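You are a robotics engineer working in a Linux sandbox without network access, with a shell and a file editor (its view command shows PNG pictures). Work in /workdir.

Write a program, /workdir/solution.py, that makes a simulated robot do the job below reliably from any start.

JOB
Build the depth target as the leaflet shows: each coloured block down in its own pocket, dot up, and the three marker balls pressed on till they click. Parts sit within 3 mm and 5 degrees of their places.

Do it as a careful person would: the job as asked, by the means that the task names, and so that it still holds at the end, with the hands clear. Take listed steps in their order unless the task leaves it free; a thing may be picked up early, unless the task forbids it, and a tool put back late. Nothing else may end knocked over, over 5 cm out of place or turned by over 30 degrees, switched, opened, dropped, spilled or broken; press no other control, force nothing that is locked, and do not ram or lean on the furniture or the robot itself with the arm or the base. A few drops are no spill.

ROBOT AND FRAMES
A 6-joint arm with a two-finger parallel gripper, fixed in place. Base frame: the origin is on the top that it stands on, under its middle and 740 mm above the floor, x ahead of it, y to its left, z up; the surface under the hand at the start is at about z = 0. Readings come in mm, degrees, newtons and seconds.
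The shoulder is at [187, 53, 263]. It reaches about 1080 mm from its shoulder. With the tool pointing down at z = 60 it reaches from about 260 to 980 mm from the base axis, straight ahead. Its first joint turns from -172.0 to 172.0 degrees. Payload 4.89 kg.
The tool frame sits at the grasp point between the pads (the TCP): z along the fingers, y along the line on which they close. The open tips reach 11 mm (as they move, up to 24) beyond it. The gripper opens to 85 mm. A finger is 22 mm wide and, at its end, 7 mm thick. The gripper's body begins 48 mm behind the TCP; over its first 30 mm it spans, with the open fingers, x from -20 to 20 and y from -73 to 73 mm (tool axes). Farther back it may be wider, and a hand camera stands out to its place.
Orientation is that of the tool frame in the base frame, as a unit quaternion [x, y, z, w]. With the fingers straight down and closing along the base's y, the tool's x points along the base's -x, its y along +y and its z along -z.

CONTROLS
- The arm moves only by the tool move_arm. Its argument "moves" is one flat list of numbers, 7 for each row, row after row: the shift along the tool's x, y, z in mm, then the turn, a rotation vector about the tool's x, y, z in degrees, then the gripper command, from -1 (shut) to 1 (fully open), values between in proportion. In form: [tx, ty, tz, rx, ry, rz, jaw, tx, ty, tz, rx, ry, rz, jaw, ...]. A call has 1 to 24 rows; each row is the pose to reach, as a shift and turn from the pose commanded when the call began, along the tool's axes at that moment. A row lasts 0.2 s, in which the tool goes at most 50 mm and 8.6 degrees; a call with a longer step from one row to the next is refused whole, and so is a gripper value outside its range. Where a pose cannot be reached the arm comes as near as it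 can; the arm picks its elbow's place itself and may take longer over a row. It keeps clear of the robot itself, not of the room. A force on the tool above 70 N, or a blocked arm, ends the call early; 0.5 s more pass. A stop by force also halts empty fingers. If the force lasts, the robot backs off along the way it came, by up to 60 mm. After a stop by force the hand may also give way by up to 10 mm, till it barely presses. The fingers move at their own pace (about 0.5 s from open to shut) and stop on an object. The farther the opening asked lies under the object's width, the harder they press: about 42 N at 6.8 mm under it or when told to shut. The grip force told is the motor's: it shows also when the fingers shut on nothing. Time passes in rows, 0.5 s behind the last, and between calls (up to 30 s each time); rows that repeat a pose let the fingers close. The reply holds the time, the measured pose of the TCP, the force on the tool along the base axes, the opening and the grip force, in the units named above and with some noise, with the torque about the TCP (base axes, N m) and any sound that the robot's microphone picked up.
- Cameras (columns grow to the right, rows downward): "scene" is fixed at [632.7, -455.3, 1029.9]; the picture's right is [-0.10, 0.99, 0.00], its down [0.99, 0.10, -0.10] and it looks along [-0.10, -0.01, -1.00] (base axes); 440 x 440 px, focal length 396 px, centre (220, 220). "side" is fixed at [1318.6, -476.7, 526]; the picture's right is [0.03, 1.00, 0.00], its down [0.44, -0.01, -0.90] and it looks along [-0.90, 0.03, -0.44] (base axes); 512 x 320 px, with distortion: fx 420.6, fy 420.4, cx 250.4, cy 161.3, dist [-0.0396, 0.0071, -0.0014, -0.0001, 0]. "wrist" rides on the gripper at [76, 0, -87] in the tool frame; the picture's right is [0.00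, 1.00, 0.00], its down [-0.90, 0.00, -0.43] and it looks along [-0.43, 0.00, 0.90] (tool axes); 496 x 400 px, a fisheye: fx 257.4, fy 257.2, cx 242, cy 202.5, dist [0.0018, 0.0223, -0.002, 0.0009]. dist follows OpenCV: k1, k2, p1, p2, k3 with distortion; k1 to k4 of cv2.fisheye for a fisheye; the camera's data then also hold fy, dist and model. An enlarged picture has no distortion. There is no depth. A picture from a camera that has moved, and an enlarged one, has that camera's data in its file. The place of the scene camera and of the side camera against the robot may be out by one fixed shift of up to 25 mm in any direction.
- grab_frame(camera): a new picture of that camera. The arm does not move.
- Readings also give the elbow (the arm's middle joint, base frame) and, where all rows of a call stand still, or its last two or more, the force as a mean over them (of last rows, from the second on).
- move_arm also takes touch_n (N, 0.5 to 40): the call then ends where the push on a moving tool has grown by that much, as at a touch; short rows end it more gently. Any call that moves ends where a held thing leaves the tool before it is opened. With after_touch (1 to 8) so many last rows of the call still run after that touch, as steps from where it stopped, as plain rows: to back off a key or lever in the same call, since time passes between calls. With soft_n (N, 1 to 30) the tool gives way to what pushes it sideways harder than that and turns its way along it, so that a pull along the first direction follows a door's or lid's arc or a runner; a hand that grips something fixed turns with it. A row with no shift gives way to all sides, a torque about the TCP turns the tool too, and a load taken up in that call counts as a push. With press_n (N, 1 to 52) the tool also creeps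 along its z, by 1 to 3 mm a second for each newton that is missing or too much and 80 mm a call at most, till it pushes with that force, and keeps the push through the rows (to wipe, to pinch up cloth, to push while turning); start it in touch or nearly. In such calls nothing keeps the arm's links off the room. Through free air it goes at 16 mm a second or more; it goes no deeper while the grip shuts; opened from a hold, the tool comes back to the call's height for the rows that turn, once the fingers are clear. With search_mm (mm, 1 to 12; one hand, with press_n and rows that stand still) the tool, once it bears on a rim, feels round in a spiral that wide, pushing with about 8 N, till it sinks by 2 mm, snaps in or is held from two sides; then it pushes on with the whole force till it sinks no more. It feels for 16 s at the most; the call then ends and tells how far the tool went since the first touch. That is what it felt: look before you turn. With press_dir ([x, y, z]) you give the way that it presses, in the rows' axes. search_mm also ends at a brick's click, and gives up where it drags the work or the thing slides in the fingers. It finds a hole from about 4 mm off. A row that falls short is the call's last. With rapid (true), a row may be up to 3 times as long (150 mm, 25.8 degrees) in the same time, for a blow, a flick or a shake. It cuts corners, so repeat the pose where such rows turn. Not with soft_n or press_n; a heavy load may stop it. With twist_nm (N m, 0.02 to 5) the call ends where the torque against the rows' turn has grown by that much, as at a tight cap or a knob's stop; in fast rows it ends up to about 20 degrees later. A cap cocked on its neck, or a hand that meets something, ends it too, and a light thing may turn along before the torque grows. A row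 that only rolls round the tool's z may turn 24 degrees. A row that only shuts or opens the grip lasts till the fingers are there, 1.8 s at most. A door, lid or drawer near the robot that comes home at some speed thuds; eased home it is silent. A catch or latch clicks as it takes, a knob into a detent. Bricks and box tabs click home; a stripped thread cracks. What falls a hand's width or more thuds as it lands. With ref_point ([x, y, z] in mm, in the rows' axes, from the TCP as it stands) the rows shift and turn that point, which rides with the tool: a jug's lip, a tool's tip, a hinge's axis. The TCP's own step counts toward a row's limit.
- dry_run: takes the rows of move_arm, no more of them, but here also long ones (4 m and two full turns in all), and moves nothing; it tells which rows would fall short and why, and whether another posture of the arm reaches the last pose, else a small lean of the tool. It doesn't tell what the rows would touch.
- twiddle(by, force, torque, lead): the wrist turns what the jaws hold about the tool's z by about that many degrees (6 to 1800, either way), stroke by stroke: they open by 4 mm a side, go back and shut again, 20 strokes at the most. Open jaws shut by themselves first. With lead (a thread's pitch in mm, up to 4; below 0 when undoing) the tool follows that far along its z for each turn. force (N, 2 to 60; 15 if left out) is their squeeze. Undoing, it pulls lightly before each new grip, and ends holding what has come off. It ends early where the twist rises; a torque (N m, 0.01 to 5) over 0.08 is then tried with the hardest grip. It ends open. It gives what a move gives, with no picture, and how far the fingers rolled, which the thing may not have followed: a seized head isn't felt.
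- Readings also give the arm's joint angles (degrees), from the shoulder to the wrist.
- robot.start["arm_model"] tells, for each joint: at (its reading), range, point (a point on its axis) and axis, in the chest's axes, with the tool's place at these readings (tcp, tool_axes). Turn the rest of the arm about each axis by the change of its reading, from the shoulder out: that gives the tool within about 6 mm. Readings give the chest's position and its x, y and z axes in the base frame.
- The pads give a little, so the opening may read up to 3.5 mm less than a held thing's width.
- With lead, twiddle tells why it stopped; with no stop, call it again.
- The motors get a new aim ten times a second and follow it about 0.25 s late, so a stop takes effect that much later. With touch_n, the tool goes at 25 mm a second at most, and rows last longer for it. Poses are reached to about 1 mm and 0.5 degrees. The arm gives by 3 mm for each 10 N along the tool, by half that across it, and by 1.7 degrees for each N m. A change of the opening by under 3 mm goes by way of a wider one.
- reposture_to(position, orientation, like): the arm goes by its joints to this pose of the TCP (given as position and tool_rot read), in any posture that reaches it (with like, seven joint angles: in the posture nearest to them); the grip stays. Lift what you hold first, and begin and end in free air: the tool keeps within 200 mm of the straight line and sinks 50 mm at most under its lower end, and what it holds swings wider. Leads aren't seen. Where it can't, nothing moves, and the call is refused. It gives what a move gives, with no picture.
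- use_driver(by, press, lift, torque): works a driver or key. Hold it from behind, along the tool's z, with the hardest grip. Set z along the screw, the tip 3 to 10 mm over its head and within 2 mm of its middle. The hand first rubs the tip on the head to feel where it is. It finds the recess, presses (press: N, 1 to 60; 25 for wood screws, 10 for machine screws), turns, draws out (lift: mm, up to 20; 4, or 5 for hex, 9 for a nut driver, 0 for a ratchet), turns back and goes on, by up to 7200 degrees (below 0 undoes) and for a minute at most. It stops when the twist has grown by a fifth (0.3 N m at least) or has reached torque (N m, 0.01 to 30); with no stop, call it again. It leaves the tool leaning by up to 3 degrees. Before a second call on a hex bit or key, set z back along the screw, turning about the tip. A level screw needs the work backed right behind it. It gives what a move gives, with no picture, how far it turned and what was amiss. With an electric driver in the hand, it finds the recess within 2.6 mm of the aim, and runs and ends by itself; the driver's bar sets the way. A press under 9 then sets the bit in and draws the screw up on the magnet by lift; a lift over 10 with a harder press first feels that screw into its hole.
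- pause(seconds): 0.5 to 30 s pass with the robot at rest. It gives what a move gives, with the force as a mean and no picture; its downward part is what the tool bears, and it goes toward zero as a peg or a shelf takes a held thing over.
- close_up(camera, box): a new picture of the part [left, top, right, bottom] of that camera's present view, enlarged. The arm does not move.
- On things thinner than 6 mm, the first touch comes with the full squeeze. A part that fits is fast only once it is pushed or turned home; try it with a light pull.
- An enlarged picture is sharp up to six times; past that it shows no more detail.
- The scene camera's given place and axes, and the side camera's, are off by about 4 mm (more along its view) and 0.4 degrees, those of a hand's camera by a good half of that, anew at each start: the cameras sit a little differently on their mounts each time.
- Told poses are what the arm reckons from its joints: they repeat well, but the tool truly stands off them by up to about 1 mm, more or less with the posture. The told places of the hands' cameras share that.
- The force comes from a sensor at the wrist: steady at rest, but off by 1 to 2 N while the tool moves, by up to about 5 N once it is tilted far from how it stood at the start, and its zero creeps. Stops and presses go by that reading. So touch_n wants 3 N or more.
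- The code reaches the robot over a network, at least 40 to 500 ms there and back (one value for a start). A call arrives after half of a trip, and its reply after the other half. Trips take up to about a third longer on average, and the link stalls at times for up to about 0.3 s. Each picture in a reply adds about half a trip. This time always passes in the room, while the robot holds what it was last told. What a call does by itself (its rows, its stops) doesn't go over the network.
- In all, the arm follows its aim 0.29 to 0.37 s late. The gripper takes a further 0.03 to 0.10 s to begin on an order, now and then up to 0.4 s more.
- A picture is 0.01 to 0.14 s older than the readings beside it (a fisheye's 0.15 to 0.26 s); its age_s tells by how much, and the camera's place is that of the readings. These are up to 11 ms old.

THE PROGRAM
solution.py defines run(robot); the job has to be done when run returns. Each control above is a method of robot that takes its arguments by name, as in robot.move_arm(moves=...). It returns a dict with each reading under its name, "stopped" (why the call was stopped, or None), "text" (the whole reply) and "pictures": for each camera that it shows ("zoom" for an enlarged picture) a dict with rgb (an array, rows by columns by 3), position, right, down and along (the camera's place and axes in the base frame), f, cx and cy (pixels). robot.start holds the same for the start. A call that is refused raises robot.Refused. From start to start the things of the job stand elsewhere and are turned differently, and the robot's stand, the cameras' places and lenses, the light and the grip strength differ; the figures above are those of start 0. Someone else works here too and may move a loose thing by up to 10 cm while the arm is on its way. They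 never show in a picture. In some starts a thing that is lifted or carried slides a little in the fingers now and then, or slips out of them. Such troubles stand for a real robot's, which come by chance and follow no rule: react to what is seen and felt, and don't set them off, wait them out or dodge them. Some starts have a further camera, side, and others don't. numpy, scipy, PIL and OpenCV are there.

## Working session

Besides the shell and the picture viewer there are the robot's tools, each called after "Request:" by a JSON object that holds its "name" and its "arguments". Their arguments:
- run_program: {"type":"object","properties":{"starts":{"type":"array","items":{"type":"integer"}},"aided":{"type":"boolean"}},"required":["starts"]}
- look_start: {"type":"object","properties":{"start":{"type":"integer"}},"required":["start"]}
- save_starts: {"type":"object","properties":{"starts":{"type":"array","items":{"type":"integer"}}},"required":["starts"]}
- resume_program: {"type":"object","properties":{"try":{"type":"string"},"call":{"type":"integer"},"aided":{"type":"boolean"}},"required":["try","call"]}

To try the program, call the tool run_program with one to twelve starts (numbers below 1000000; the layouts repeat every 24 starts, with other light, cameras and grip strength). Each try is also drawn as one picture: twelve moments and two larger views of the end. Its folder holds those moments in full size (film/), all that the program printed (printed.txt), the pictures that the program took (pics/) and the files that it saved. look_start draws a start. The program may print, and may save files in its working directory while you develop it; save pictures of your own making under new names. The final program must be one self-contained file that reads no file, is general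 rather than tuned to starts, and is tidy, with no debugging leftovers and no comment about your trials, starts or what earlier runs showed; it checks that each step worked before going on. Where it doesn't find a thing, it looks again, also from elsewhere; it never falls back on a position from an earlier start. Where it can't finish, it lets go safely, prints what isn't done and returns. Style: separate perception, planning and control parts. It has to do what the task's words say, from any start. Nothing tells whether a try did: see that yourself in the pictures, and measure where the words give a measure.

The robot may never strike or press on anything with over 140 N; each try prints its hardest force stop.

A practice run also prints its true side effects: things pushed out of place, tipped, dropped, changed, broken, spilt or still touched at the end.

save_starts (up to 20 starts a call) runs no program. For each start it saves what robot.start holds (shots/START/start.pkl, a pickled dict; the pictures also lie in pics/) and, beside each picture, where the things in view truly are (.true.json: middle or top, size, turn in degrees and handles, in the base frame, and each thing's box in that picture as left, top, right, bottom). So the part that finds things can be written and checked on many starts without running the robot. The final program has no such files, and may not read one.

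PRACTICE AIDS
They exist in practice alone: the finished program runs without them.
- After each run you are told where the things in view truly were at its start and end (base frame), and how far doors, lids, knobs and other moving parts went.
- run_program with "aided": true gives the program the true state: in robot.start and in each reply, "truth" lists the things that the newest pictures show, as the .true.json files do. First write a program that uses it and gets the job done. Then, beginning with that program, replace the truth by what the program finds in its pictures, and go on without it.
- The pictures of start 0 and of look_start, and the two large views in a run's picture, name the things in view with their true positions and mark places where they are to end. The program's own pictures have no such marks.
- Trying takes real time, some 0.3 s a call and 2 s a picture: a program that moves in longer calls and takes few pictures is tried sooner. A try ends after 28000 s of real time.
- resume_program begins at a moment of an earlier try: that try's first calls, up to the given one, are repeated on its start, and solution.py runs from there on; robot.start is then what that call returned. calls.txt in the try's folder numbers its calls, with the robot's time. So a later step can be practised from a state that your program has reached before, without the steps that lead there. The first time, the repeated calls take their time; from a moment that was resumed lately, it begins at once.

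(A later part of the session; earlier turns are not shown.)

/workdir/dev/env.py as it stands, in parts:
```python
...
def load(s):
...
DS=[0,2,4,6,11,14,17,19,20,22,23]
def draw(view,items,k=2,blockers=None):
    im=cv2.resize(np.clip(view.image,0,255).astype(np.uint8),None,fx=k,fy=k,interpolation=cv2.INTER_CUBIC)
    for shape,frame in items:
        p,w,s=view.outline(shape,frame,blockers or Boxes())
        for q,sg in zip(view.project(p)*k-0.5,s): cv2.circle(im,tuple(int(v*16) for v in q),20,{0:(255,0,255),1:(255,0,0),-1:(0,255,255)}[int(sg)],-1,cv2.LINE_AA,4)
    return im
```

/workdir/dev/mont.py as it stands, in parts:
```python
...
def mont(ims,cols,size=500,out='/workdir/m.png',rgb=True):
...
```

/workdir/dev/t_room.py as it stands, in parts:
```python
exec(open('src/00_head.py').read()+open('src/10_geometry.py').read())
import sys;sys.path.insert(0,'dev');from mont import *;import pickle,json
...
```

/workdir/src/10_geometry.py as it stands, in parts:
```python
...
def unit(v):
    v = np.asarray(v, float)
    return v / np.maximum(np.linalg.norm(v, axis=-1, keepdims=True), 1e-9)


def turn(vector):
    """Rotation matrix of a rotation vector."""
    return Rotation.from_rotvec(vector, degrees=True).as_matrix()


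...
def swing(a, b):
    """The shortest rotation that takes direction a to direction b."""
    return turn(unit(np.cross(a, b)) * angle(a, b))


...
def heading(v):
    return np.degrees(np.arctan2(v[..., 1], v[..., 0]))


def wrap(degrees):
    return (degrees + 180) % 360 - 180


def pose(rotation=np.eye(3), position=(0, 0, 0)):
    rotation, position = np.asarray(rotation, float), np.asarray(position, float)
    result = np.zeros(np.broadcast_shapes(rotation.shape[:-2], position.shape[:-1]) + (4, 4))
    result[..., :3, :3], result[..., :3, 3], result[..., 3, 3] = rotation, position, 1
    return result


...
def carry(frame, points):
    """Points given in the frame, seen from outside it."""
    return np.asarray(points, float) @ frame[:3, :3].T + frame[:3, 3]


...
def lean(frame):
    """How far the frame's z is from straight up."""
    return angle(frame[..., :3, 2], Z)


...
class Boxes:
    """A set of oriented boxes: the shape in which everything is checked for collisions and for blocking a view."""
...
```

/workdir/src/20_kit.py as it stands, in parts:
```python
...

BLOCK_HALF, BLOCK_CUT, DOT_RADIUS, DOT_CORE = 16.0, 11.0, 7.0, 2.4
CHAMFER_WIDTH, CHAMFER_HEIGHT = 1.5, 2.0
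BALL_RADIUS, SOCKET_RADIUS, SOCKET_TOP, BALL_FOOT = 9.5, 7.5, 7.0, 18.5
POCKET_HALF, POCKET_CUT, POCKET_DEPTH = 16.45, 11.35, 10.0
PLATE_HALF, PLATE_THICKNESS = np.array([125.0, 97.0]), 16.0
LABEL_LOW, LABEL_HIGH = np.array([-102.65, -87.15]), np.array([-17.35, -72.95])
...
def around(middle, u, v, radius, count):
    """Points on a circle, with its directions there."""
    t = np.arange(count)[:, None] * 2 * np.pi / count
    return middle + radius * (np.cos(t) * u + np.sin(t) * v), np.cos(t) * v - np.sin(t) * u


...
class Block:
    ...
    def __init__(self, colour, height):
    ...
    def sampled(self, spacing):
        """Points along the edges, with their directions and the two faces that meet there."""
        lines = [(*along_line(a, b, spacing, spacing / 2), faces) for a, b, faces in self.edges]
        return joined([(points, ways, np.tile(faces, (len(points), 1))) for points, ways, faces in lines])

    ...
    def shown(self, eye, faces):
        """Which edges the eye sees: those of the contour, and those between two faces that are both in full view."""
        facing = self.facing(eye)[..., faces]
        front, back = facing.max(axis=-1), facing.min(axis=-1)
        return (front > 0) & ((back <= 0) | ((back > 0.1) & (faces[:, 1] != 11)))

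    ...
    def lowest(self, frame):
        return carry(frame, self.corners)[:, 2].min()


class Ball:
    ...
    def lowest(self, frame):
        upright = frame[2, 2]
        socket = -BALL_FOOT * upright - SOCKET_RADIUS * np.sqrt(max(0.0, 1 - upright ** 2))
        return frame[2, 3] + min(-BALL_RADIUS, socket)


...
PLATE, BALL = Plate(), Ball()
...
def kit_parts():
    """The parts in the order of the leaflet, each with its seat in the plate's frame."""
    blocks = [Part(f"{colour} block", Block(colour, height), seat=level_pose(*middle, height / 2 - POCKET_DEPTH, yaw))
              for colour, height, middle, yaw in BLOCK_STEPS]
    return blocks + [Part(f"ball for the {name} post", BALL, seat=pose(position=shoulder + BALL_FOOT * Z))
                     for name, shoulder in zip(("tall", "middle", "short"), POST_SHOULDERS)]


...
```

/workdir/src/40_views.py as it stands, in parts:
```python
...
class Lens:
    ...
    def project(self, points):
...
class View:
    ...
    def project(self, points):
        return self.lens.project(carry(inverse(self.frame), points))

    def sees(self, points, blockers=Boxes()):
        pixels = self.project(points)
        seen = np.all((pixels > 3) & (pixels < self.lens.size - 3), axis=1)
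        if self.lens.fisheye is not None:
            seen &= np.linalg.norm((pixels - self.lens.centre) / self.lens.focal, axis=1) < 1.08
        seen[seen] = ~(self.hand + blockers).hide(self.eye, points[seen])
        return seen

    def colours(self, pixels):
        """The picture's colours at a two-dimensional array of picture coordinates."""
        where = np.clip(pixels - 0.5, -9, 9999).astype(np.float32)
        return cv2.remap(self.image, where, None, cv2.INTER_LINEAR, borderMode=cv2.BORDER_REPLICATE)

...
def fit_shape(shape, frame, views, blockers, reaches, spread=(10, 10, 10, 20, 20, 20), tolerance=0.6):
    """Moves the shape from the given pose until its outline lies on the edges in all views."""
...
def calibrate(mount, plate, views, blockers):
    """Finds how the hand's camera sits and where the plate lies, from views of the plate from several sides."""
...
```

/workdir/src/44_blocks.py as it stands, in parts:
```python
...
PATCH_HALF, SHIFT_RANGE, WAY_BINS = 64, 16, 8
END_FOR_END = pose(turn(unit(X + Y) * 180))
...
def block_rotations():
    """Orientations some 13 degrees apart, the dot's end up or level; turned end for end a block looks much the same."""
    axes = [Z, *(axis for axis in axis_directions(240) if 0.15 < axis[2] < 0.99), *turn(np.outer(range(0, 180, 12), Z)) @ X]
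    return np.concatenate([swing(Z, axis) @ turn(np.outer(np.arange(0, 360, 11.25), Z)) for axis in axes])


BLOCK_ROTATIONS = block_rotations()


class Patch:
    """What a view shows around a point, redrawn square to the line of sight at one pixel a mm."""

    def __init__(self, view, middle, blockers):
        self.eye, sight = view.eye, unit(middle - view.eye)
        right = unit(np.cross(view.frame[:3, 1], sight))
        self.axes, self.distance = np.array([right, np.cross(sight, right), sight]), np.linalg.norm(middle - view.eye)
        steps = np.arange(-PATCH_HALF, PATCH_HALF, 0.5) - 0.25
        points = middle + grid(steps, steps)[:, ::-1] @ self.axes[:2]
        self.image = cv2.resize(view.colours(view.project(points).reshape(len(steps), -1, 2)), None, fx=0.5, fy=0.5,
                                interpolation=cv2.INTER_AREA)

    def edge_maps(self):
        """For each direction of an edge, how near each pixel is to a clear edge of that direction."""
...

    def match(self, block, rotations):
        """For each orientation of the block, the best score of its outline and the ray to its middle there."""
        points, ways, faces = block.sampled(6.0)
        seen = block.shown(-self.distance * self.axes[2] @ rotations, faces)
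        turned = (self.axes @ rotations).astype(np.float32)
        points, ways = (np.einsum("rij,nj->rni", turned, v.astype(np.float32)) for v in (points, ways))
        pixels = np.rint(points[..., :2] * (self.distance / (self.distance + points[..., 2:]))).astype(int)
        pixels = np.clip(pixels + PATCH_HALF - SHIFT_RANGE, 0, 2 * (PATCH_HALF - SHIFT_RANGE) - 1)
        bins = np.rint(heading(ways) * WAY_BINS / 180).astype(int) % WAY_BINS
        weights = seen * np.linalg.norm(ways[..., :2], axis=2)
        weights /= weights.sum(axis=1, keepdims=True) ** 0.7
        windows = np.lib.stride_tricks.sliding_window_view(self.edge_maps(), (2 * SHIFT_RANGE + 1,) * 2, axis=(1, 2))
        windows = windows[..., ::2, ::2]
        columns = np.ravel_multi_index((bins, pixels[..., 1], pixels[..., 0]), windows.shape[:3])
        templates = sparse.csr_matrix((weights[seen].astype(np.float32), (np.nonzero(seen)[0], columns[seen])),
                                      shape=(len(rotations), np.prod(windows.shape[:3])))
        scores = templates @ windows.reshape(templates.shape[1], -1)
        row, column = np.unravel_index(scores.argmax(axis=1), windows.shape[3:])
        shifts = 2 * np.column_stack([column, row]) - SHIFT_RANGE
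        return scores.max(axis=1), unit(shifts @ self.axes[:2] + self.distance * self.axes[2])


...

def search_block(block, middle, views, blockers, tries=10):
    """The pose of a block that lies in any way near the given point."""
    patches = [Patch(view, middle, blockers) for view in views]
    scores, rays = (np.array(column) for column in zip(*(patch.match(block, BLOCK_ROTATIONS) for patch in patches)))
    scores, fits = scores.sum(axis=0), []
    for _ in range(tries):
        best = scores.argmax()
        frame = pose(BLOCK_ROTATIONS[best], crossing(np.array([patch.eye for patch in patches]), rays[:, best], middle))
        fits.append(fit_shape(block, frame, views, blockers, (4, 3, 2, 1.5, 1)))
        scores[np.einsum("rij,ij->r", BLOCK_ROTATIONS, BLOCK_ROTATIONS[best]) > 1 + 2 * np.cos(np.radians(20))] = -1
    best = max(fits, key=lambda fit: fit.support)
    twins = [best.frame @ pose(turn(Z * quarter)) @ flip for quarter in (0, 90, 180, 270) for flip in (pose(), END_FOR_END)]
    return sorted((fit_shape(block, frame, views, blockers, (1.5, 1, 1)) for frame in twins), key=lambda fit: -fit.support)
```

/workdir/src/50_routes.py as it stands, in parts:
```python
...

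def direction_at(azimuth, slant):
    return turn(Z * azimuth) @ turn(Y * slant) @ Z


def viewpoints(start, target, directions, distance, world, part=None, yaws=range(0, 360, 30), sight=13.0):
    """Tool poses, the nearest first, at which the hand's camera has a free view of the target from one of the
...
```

View /workdir/m.png

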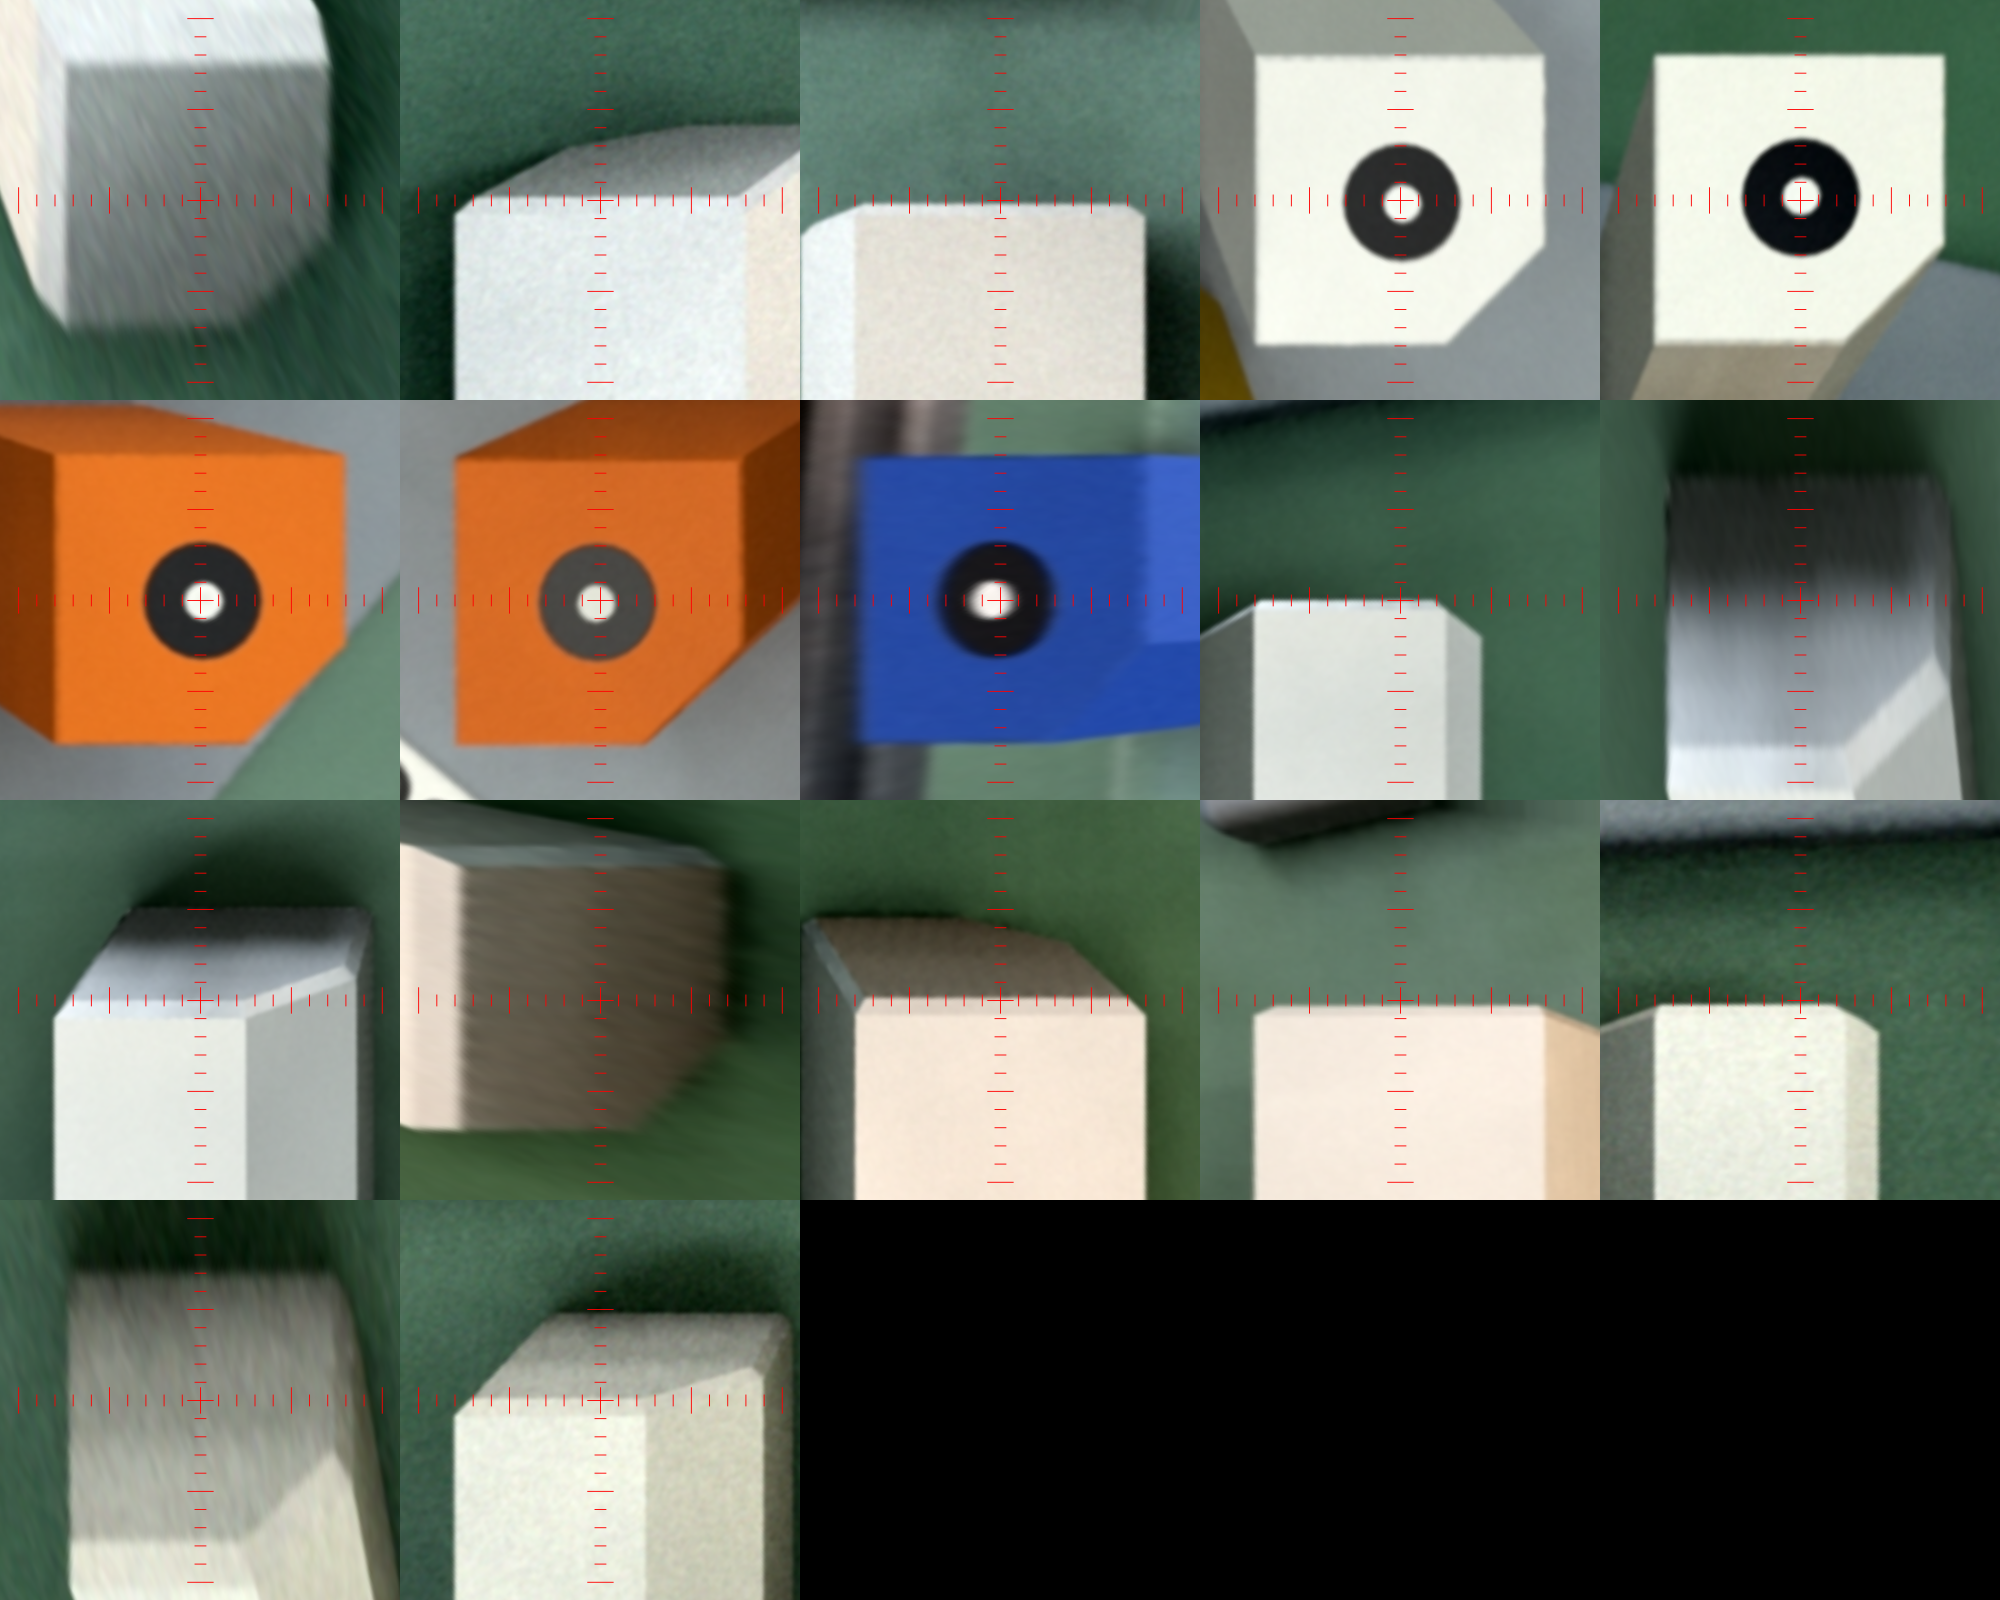

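```bash
cd /workdir && python - <<'E'
s=open('src/20_kit.py').read()
s=s.replace("BLOCK_HALF, BLOCK_CUT, DOT_RADIUS, DOT_CORE = 16.0, 11.0, 7.0, 2.4\nCHAMFER_WIDTH, CHAMFER_HEIGHT = 1.5, 2.0","BLOCK_HALF, BLOCK_CUT, BLOCK_CHAMFER, DOT_RADIUS, DOT_CORE = 16.0, 11.0, 1.5, 6.5, 2.1")
s=s.replace("CHAMFER_HEIGHT","BLOCK_CHAMFER").replace("CHAMFER_WIDTH","BLOCK_CHAMFER").replace("np.array([125.0, 97.0]), 16.0","np.array([125.0, 97.0]), 17.0")
open('src/20_kit.py','w').write(s)
s=open('src/44_blocks.py').read()
a=s.index('def search_block')
s=s[:a]+'''def dot_vote(block, frame, views, blockers):
    """Above 0 where the views show that the dot is at the frame's +z, below 0 at its -z; 0 where no end is in view."""
    spots = np.vstack([around(0 * Z, X, Y, radius, 8)[0] for radius in (0.5, (DOT_RADIUS + DOT_CORE) / 2)])
    vote = 0.0
    for view, end in itertools.product(views, (1, -1)):
        points = carry(frame, spots + end * block.foot * Z)
        facing = unit(view.eye - points[0]) @ frame[:3, 2] * end
        if facing > 0.25 and view.sees(points, blockers).all():
            core, ring = view.colours(view.project(points).reshape(2, -1, 2)).min(axis=2).mean(axis=1) + 5
            vote += facing * (end if core > 1.4 * ring else -end)
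    return vote


def search_block(block, middle, views, blockers, tries=8):
    """The pose of a block that lies in any way near the given point."""
    patches = [Patch(view, middle) for view in views]
    scores, rays = (np.array(column) for column in zip(*(patch.match_block(block) for patch in patches)))
    scores, fits = scores.sum(axis=0), []
    for _ in range(tries):
        best = scores.argmax()
        frame = pose(BLOCK_ROTATIONS[best], crossing(patches, rays[:, best], middle))
        fits.append(fit_shape(block, frame, views, blockers, (4, 3, 2, 1.5, 1)))
        scores[np.einsum("rij,ij->r", BLOCK_ROTATIONS, BLOCK_ROTATIONS[best]) > 1 + 2 * np.cos(np.radians(20))] = -1
    frame = best_fit(fits).frame
    vote = dot_vote(block, frame, views, blockers)
    ends = [frame] * (vote >= 0) + [frame @ END_FOR_END] * (vote <= 0)
    return best_fit(fit_shape(block, end @ pose(turn(Z * quarter)), views, blockers, (2, 1.5, 1, 1))
                    for end in ends for quarter in (0, 90, 180, 270))


def socket_darkness(frame, views, blockers):
    """The share of a ball's socket that the views show as black beside its sphere."""
    skin = carry(frame, np.vstack([around(-depth * Z, X, Y, SOCKET_RADIUS - 1.5, 16)[0] for depth in (11, 14, 17)]))
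    dark = []
    for view in views:
        clear = np.linalg.norm(np.cross(unit(skin - view.eye), frame[:3, 3] - view.eye), axis=1) > BALL_RADIUS + 1
        points = np.vstack([frame[:3, 3], skin[clear & view.sees(skin, blockers)]])
        brightness = view.colours(view.project(points)[None])[0].max(axis=1)
        dark.extend(brightness[1:] < 0.45 * brightness[0])
    return (np.sum(dark) + 1) / (len(dark) + 2)


def search_ball(middle, views, blockers):
    """The pose of a ball that stands or lies near the given point."""
    patches = [Patch(view, middle) for view in views]
    centre = crossing(patches, np.array([patch.match_sphere() for patch in patches]), middle)
    fits = []
    for axis in BALL_AXES:
        fit = fit_shape(BALL, pose(swing(Z, axis), centre), views, blockers, (2.5, 2, 1.5, 1, 1))
        fits.append(Fit(fit.frame, fit.support * (0.5 + 0.5 * socket_darkness(fit.frame, views, blockers)), fit.count))
    return best_fit(fits)
'''
s=s.replace("def __init__(self, view, middle, blockers):","def __init__(self, view, middle):")
a=s.index('    def match(self, block, rotations):'); b=s.index('def dot_vote')
s=s[:a]+'''    def match(self, points, ways, weights):
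        """For each outline, given around its middle in the patch's axes: its best score, and the ray to it there."""
        pixels = np.rint(points[..., :2] * (self.distance / (self.distance + points[..., 2:]))).astype(int)
        pixels = np.clip(pixels + PATCH_HALF - SHIFT_RANGE, 0, 2 * (PATCH_HALF - SHIFT_RANGE) - 1)
        bins = np.rint(heading(ways) * WAY_BINS / 180).astype(int) % WAY_BINS
        windows = np.lib.stride_tricks.sliding_window_view(self.edge_maps(), (2 * SHIFT_RANGE + 1,) * 2, axis=(1, 2))
        windows = windows[..., ::2, ::2]
        columns, used = np.ravel_multi_index((bins, pixels[..., 1], pixels[..., 0]), windows.shape[:3]), weights > 0
        templates = sparse.csr_matrix((weights[used].astype(np.float32), (np.nonzero(used)[0], columns[used])),
                                      shape=(len(points), np.prod(windows.shape[:3])))
        scores = templates @ windows.reshape(templates.shape[1], -1)
        row, column = np.unravel_index(scores.argmax(axis=1), windows.shape[3:])
        shifts = 2 * np.column_stack([column, row]) - SHIFT_RANGE
        return scores.max(axis=1), unit(shifts @ self.axes[:2] + self.distance * self.axes[2])

    def match_block(self, block):
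        points, ways, faces = block.sampled(6.0)
        points, ways = (v @ (self.axes @ BLOCK_ROTATIONS).transpose(0, 2, 1) for v in (points, ways))
        weights = block.shown(-self.distance * self.axes[2] @ BLOCK_ROTATIONS, faces) * np.hypot(*ways.T[:2]).T
        return self.match(points, ways, weights / weights.sum(axis=1, keepdims=True) ** 0.7)

    def match_sphere(self):
        points, ways = around(0 * Z, X, Y, BALL_RADIUS, 48)
        return self.match(points[None], ways[None], np.ones((1, len(points))))[1][0]


def crossing(patches, rays, near):
    """The point nearest to the rays from the patches' eyes; where they leave it open, near the given one."""
    across = np.eye(3) - rays[:, :, None] * rays[:, None, :]
    pull = np.einsum("nij,nj->i", across, [patch.eye for patch in patches])
    return np.linalg.solve(across.sum(axis=0) + 0.01 * np.eye(3), pull + 0.01 * near)


def best_fit(fits):
    return max(fits, key=lambda fit: fit.support)


'''+s[b:]
s=s.replace("BLOCK_ROTATIONS = block_rotations()\n","""BLOCK_ROTATIONS = block_rotations()
BALL_AXES = [Z] + [direction_at(azimuth, slant) for slant, count in ((40, 6), (85, 12), (130, 6))
                   for azimuth in np.arange(count) * 360 / count]
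""")
open('src/44_blocks.py','w').write(s)
s=open('src/50_routes.py').read()
t='''def direction_at(azimuth, slant):
    return turn(Z * azimuth) @ turn(Y * slant) @ Z


'''
s=s.replace(t,''); open('src/50_routes.py','w').write(s)
s=open('src/10_geometry.py').read()
s=s.replace("def wrap(",t+"def wrap("); open('src/10_geometry.py','w').write(s)
E
sed -i 's/,26,t/,27,t/' dev/env.py
cat > dev/t_blk.py <<'E'
exec(open('dev/env.py').read())
shapes={p.name:p.shape for p in kit_parts()}; rng=np.random.default_rng(0); ims=[]; res=[]
for s in DS:
    d=load(s); calibrate(d['mount'],d['plate'],d['by']('plate'),Boxes())
    for (name,*c),(t,views) in d['parts'].items():
        t0=time.time(); guess=np.array(c)+rng.uniform(-7,7,3)
        if 'ball' in name:
            sh=BALL; f=search_ball(guess+4*Z,views,Boxes()); extra=socket_darkness(f.frame,views,Boxes()); mid=carry(f.frame,-4.5*Z)
            ims+=[draw(v,[(sh,f.frame)],2)[330:-330,330:-330] for v in views]
        else:
            sh=shapes[name]; f=search_block(sh,guess,views,Boxes()); extra=dot_vote(sh,f.frame,views,Boxes()); mid=f.frame[:3,3]
        if 'ball' in name or t['tilt']>60 or abs(lean(f.frame)-t['tilt'])>2: print(s,name[:6],len(views),'%.1fs'%(time.time()-t0),'tilt',t['tilt'],'lean %.1f'%lean(f.frame),mid-c,'low %.1f'%sh.lowest(f.frame),'sup %.2f %.2f'%(f.support,extra))
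        res.append(mid-c)
print(np.mean(res,0),np.std(res,0))
mont(ims,8,250)
E
python dev/t_blk.py
```

```text
Traceback (most recent call last):
  File "/workdir/dev/t_blk.py", line 11, in <module>
    sh=shapes[name]; f=search_block(sh,guess,views,Boxes()); extra=dot_vote(sh,f.frame,views,Boxes()); mid=f.frame[:3,3]
                       ~~~~~~~~~~~~^^^^^^^^^^^^^^^^^^^^^^^^
  File "<string>", line 761, in search_block
TypeError: can't multiply sequence by non-int of type 'numpy.bool'
```

View /workdir/m.png

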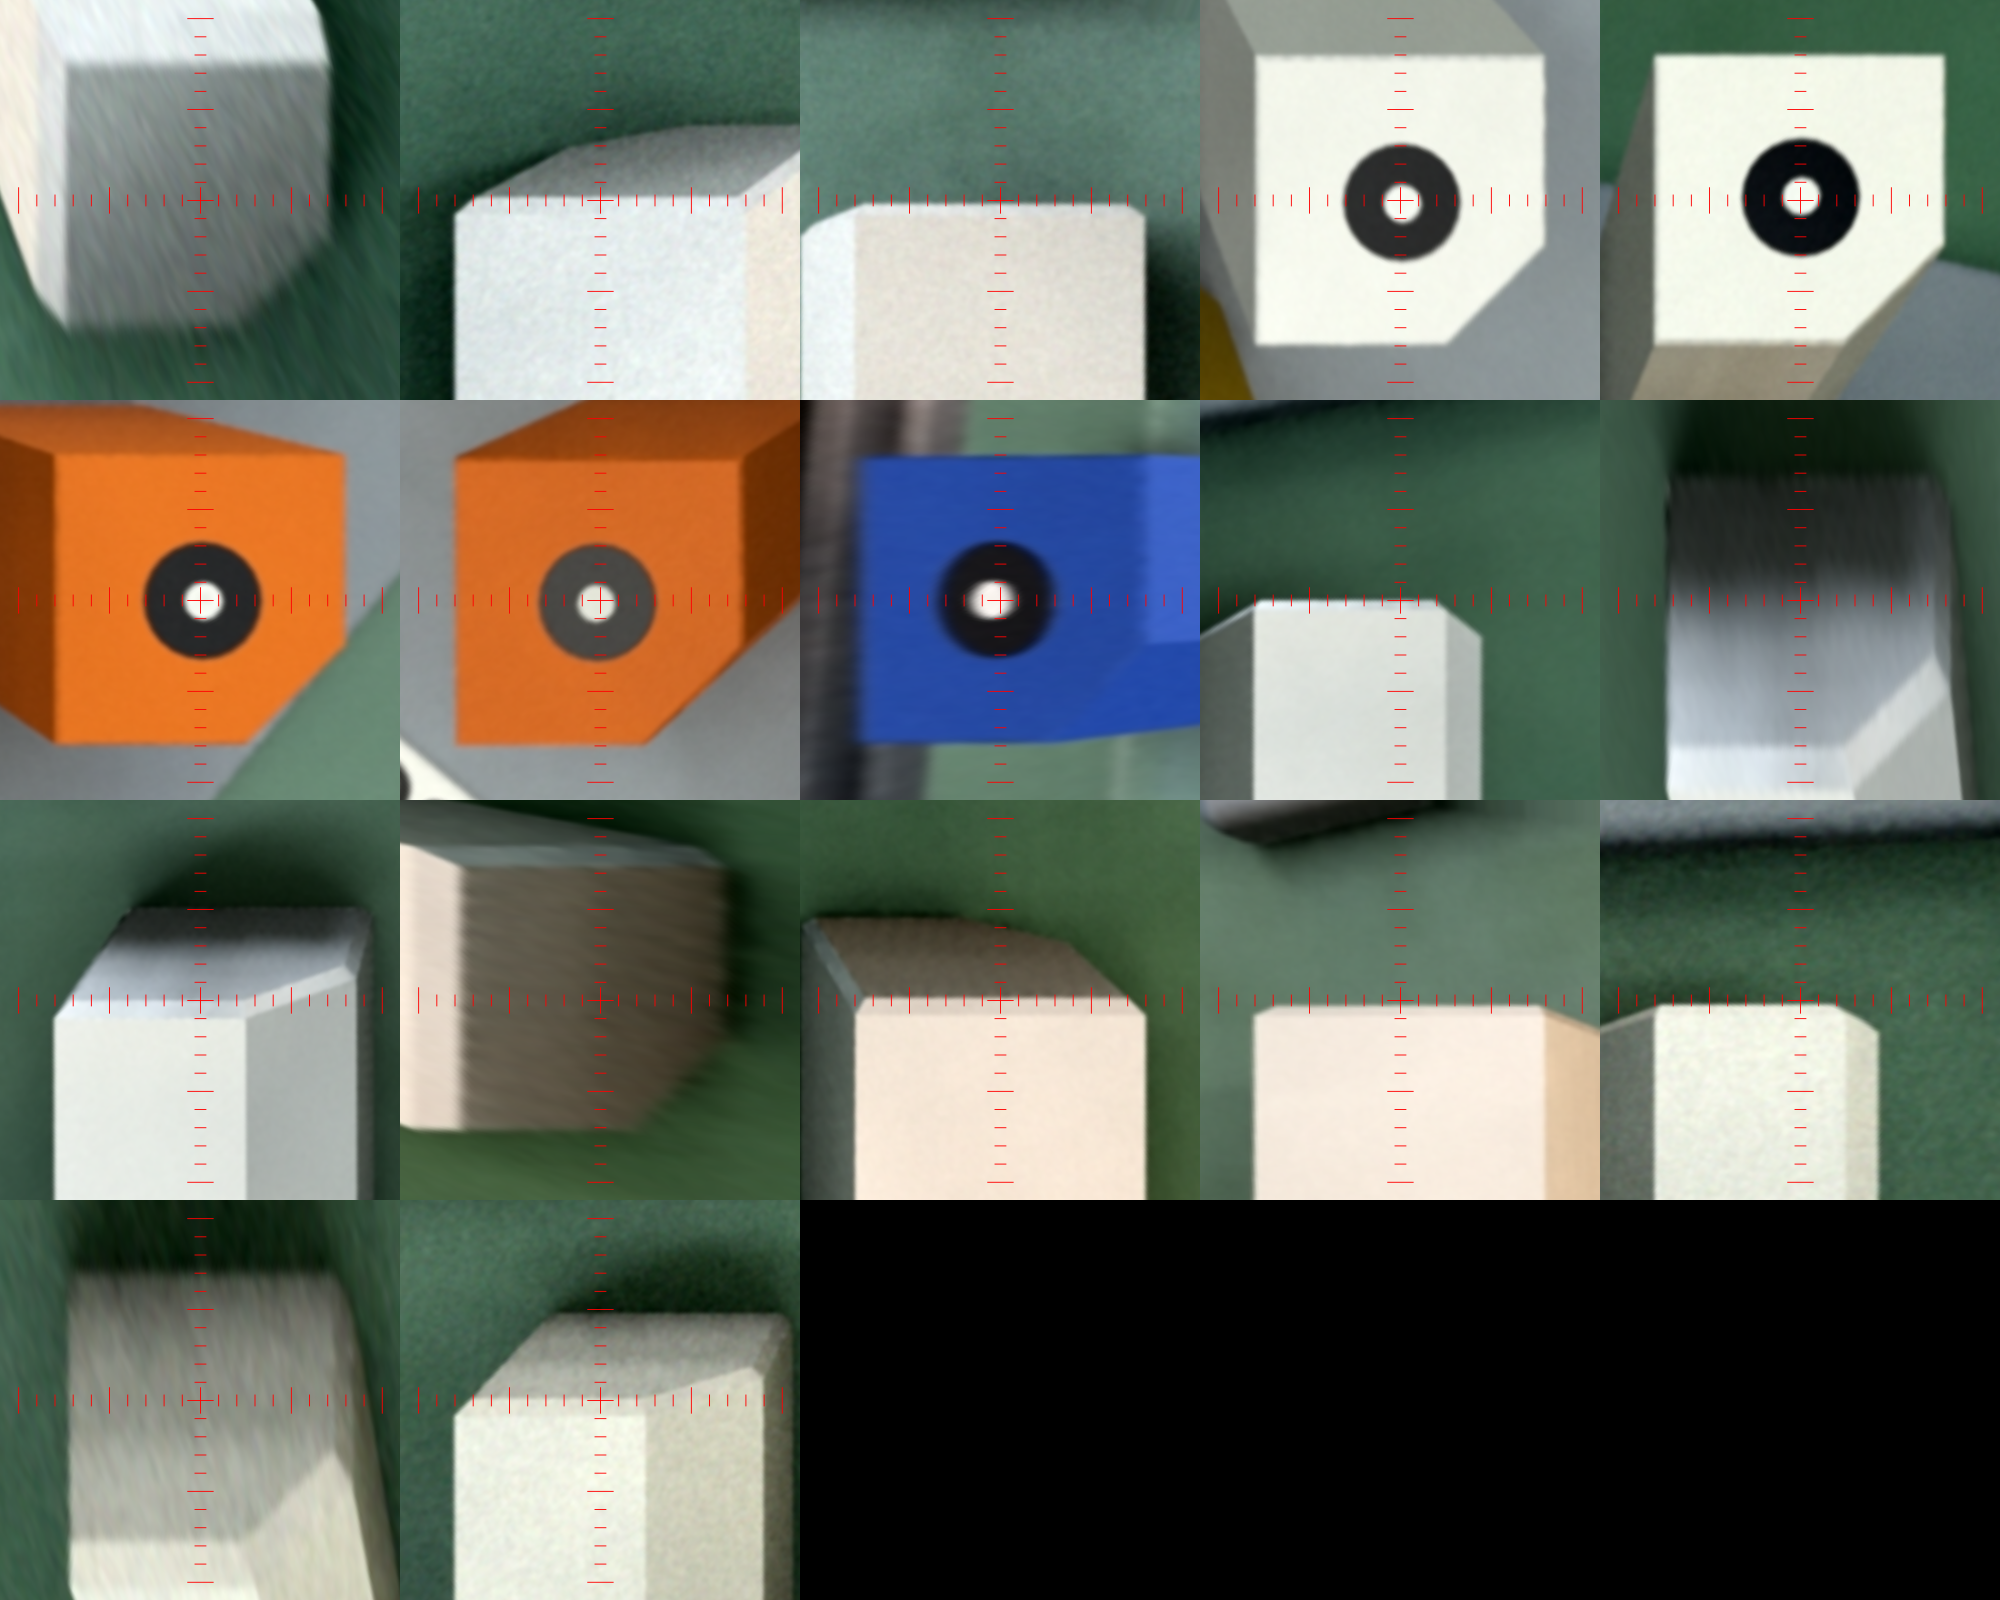

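```bash
cd /workdir && python - <<'E'
s=open('src/44_blocks.py').read()
s=s.replace("ends = [frame] * (vote >= 0) + [frame @ END_FOR_END] * (vote <= 0)","ends = [end for end, sense in ((frame, 1), (frame @ END_FOR_END, -1)) if sense * vote >= 0]")
open('src/44_blocks.py','w').write(s)
E
sed -i 's/mont(ims,8,250)/mont(ims,9,180)/' dev/t_blk.py; python dev/t_blk.py
```

```text
0 marker 2 0.4s tilt 83 lean 4.7 [ 3.36 -3.02 -5.17] low -10.7 sup 0.64 0.92
2 white  2 0.4s tilt 90 lean 90.2 [-0.2  -0.32 -0.91] low -0.9 sup 0.82 0.26
2 yellow 2 0.3s tilt 90 lean 90.0 [-0.45 -0.28 -1.11] low -1.0 sup 0.95 0.75
2 marker 1 0.2s tilt 0 lean 0.4 [ 1.41 -1.14 -4.28] low -4.3 sup 0.88 0.94
4 marker 2 0.4s tilt 0 lean 0.7 [ 0.12 -0.87 -0.03] low 9.9 sup 0.90 0.96
4 marker 2 0.4s tilt 84 lean 80.5 [-0.32 -0.54 -0.78] low -1.5 sup 0.84 0.98
6 marker 2 0.4s tilt 83 lean 43.5 [ 2.25 -0.88 -3.13] low -9.4 sup 0.71 0.93
6 marker 2 0.4s tilt 0 lean 0.3 [-0.28 -0.46 -0.68] low -0.7 sup 0.89 0.96
6 marker 2 0.4s tilt 0 lean 0.3 [ 0.19 -0.56 -0.01] low 10.0 sup 0.85 0.96
11 orange 2 0.3s tilt 90 lean 90.3 [-0.09  0.62 -1.21] low -1.3 sup 0.95 0.70
11 marker 2 0.4s tilt 0 lean 0.2 [ 0.32  0.3  -0.31] low 9.7 sup 0.89 0.96
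14 blue b 2 0.3s tilt 90 lean 89.7 [-0.09  1.09 -0.32] low -0.5 sup 0.91 0.40
14 marker 2 0.4s tilt 0 lean 0.1 [ 0.53  1.28 -0.39] low 9.6 sup 0.84 0.96
17 marker 2 0.3s tilt 0 lean 0.4 [ 0.52 -1.02 -0.27] low -0.3 sup 0.89 0.96
17 marker 2 0.3s tilt 89 lean 68.5 [-0.54 -1.95 -1.91] low -5.0 sup 0.75 0.98
19 marker 2 0.3s tilt 83 lean 81.9 [ 0.06  0.33 -1.09] low -1.5 sup 0.92 0.99
19 marker 2 0.3s tilt 0 lean 42.7 [ 8.1   7.27 11.35] low 20.0 sup 0.15 0.27
20 white  2 0.3s tilt 90 lean 89.9 [-5.67  1.38 -0.73] low -1.6 sup 0.58 0.34
20 blue b 2 0.3s tilt 90 lean 87.2 [ 2.09  4.71 -2.52] low -8.6 sup 0.61 0.00
20 marker 2 0.3s tilt 0 lean 0.5 [-0.29  0.36 -0.67] low 9.3 sup 0.88 0.96
20 marker 2 0.3s tilt 0 lean 0.2 [-0.52  0.21 -0.73] low 9.2 sup 0.88 0.96
22 white  2 0.4s tilt 90 lean 90.1 [ 1.    1.22 -0.35] low -0.4 sup 0.91 0.30
23 white  2 0.4s tilt 90 lean 90.0 [-0.36 -0.95 -0.77] low -0.8 sup 0.89 0.32
23 marker 2 0.3s tilt 0 lean 0.1 [ 0.15 -0.24 -0.51] low 9.5 sup 0.89 0.96
[ 0.11 -0.01 -0.73] [1.49 1.49 1.83]
```

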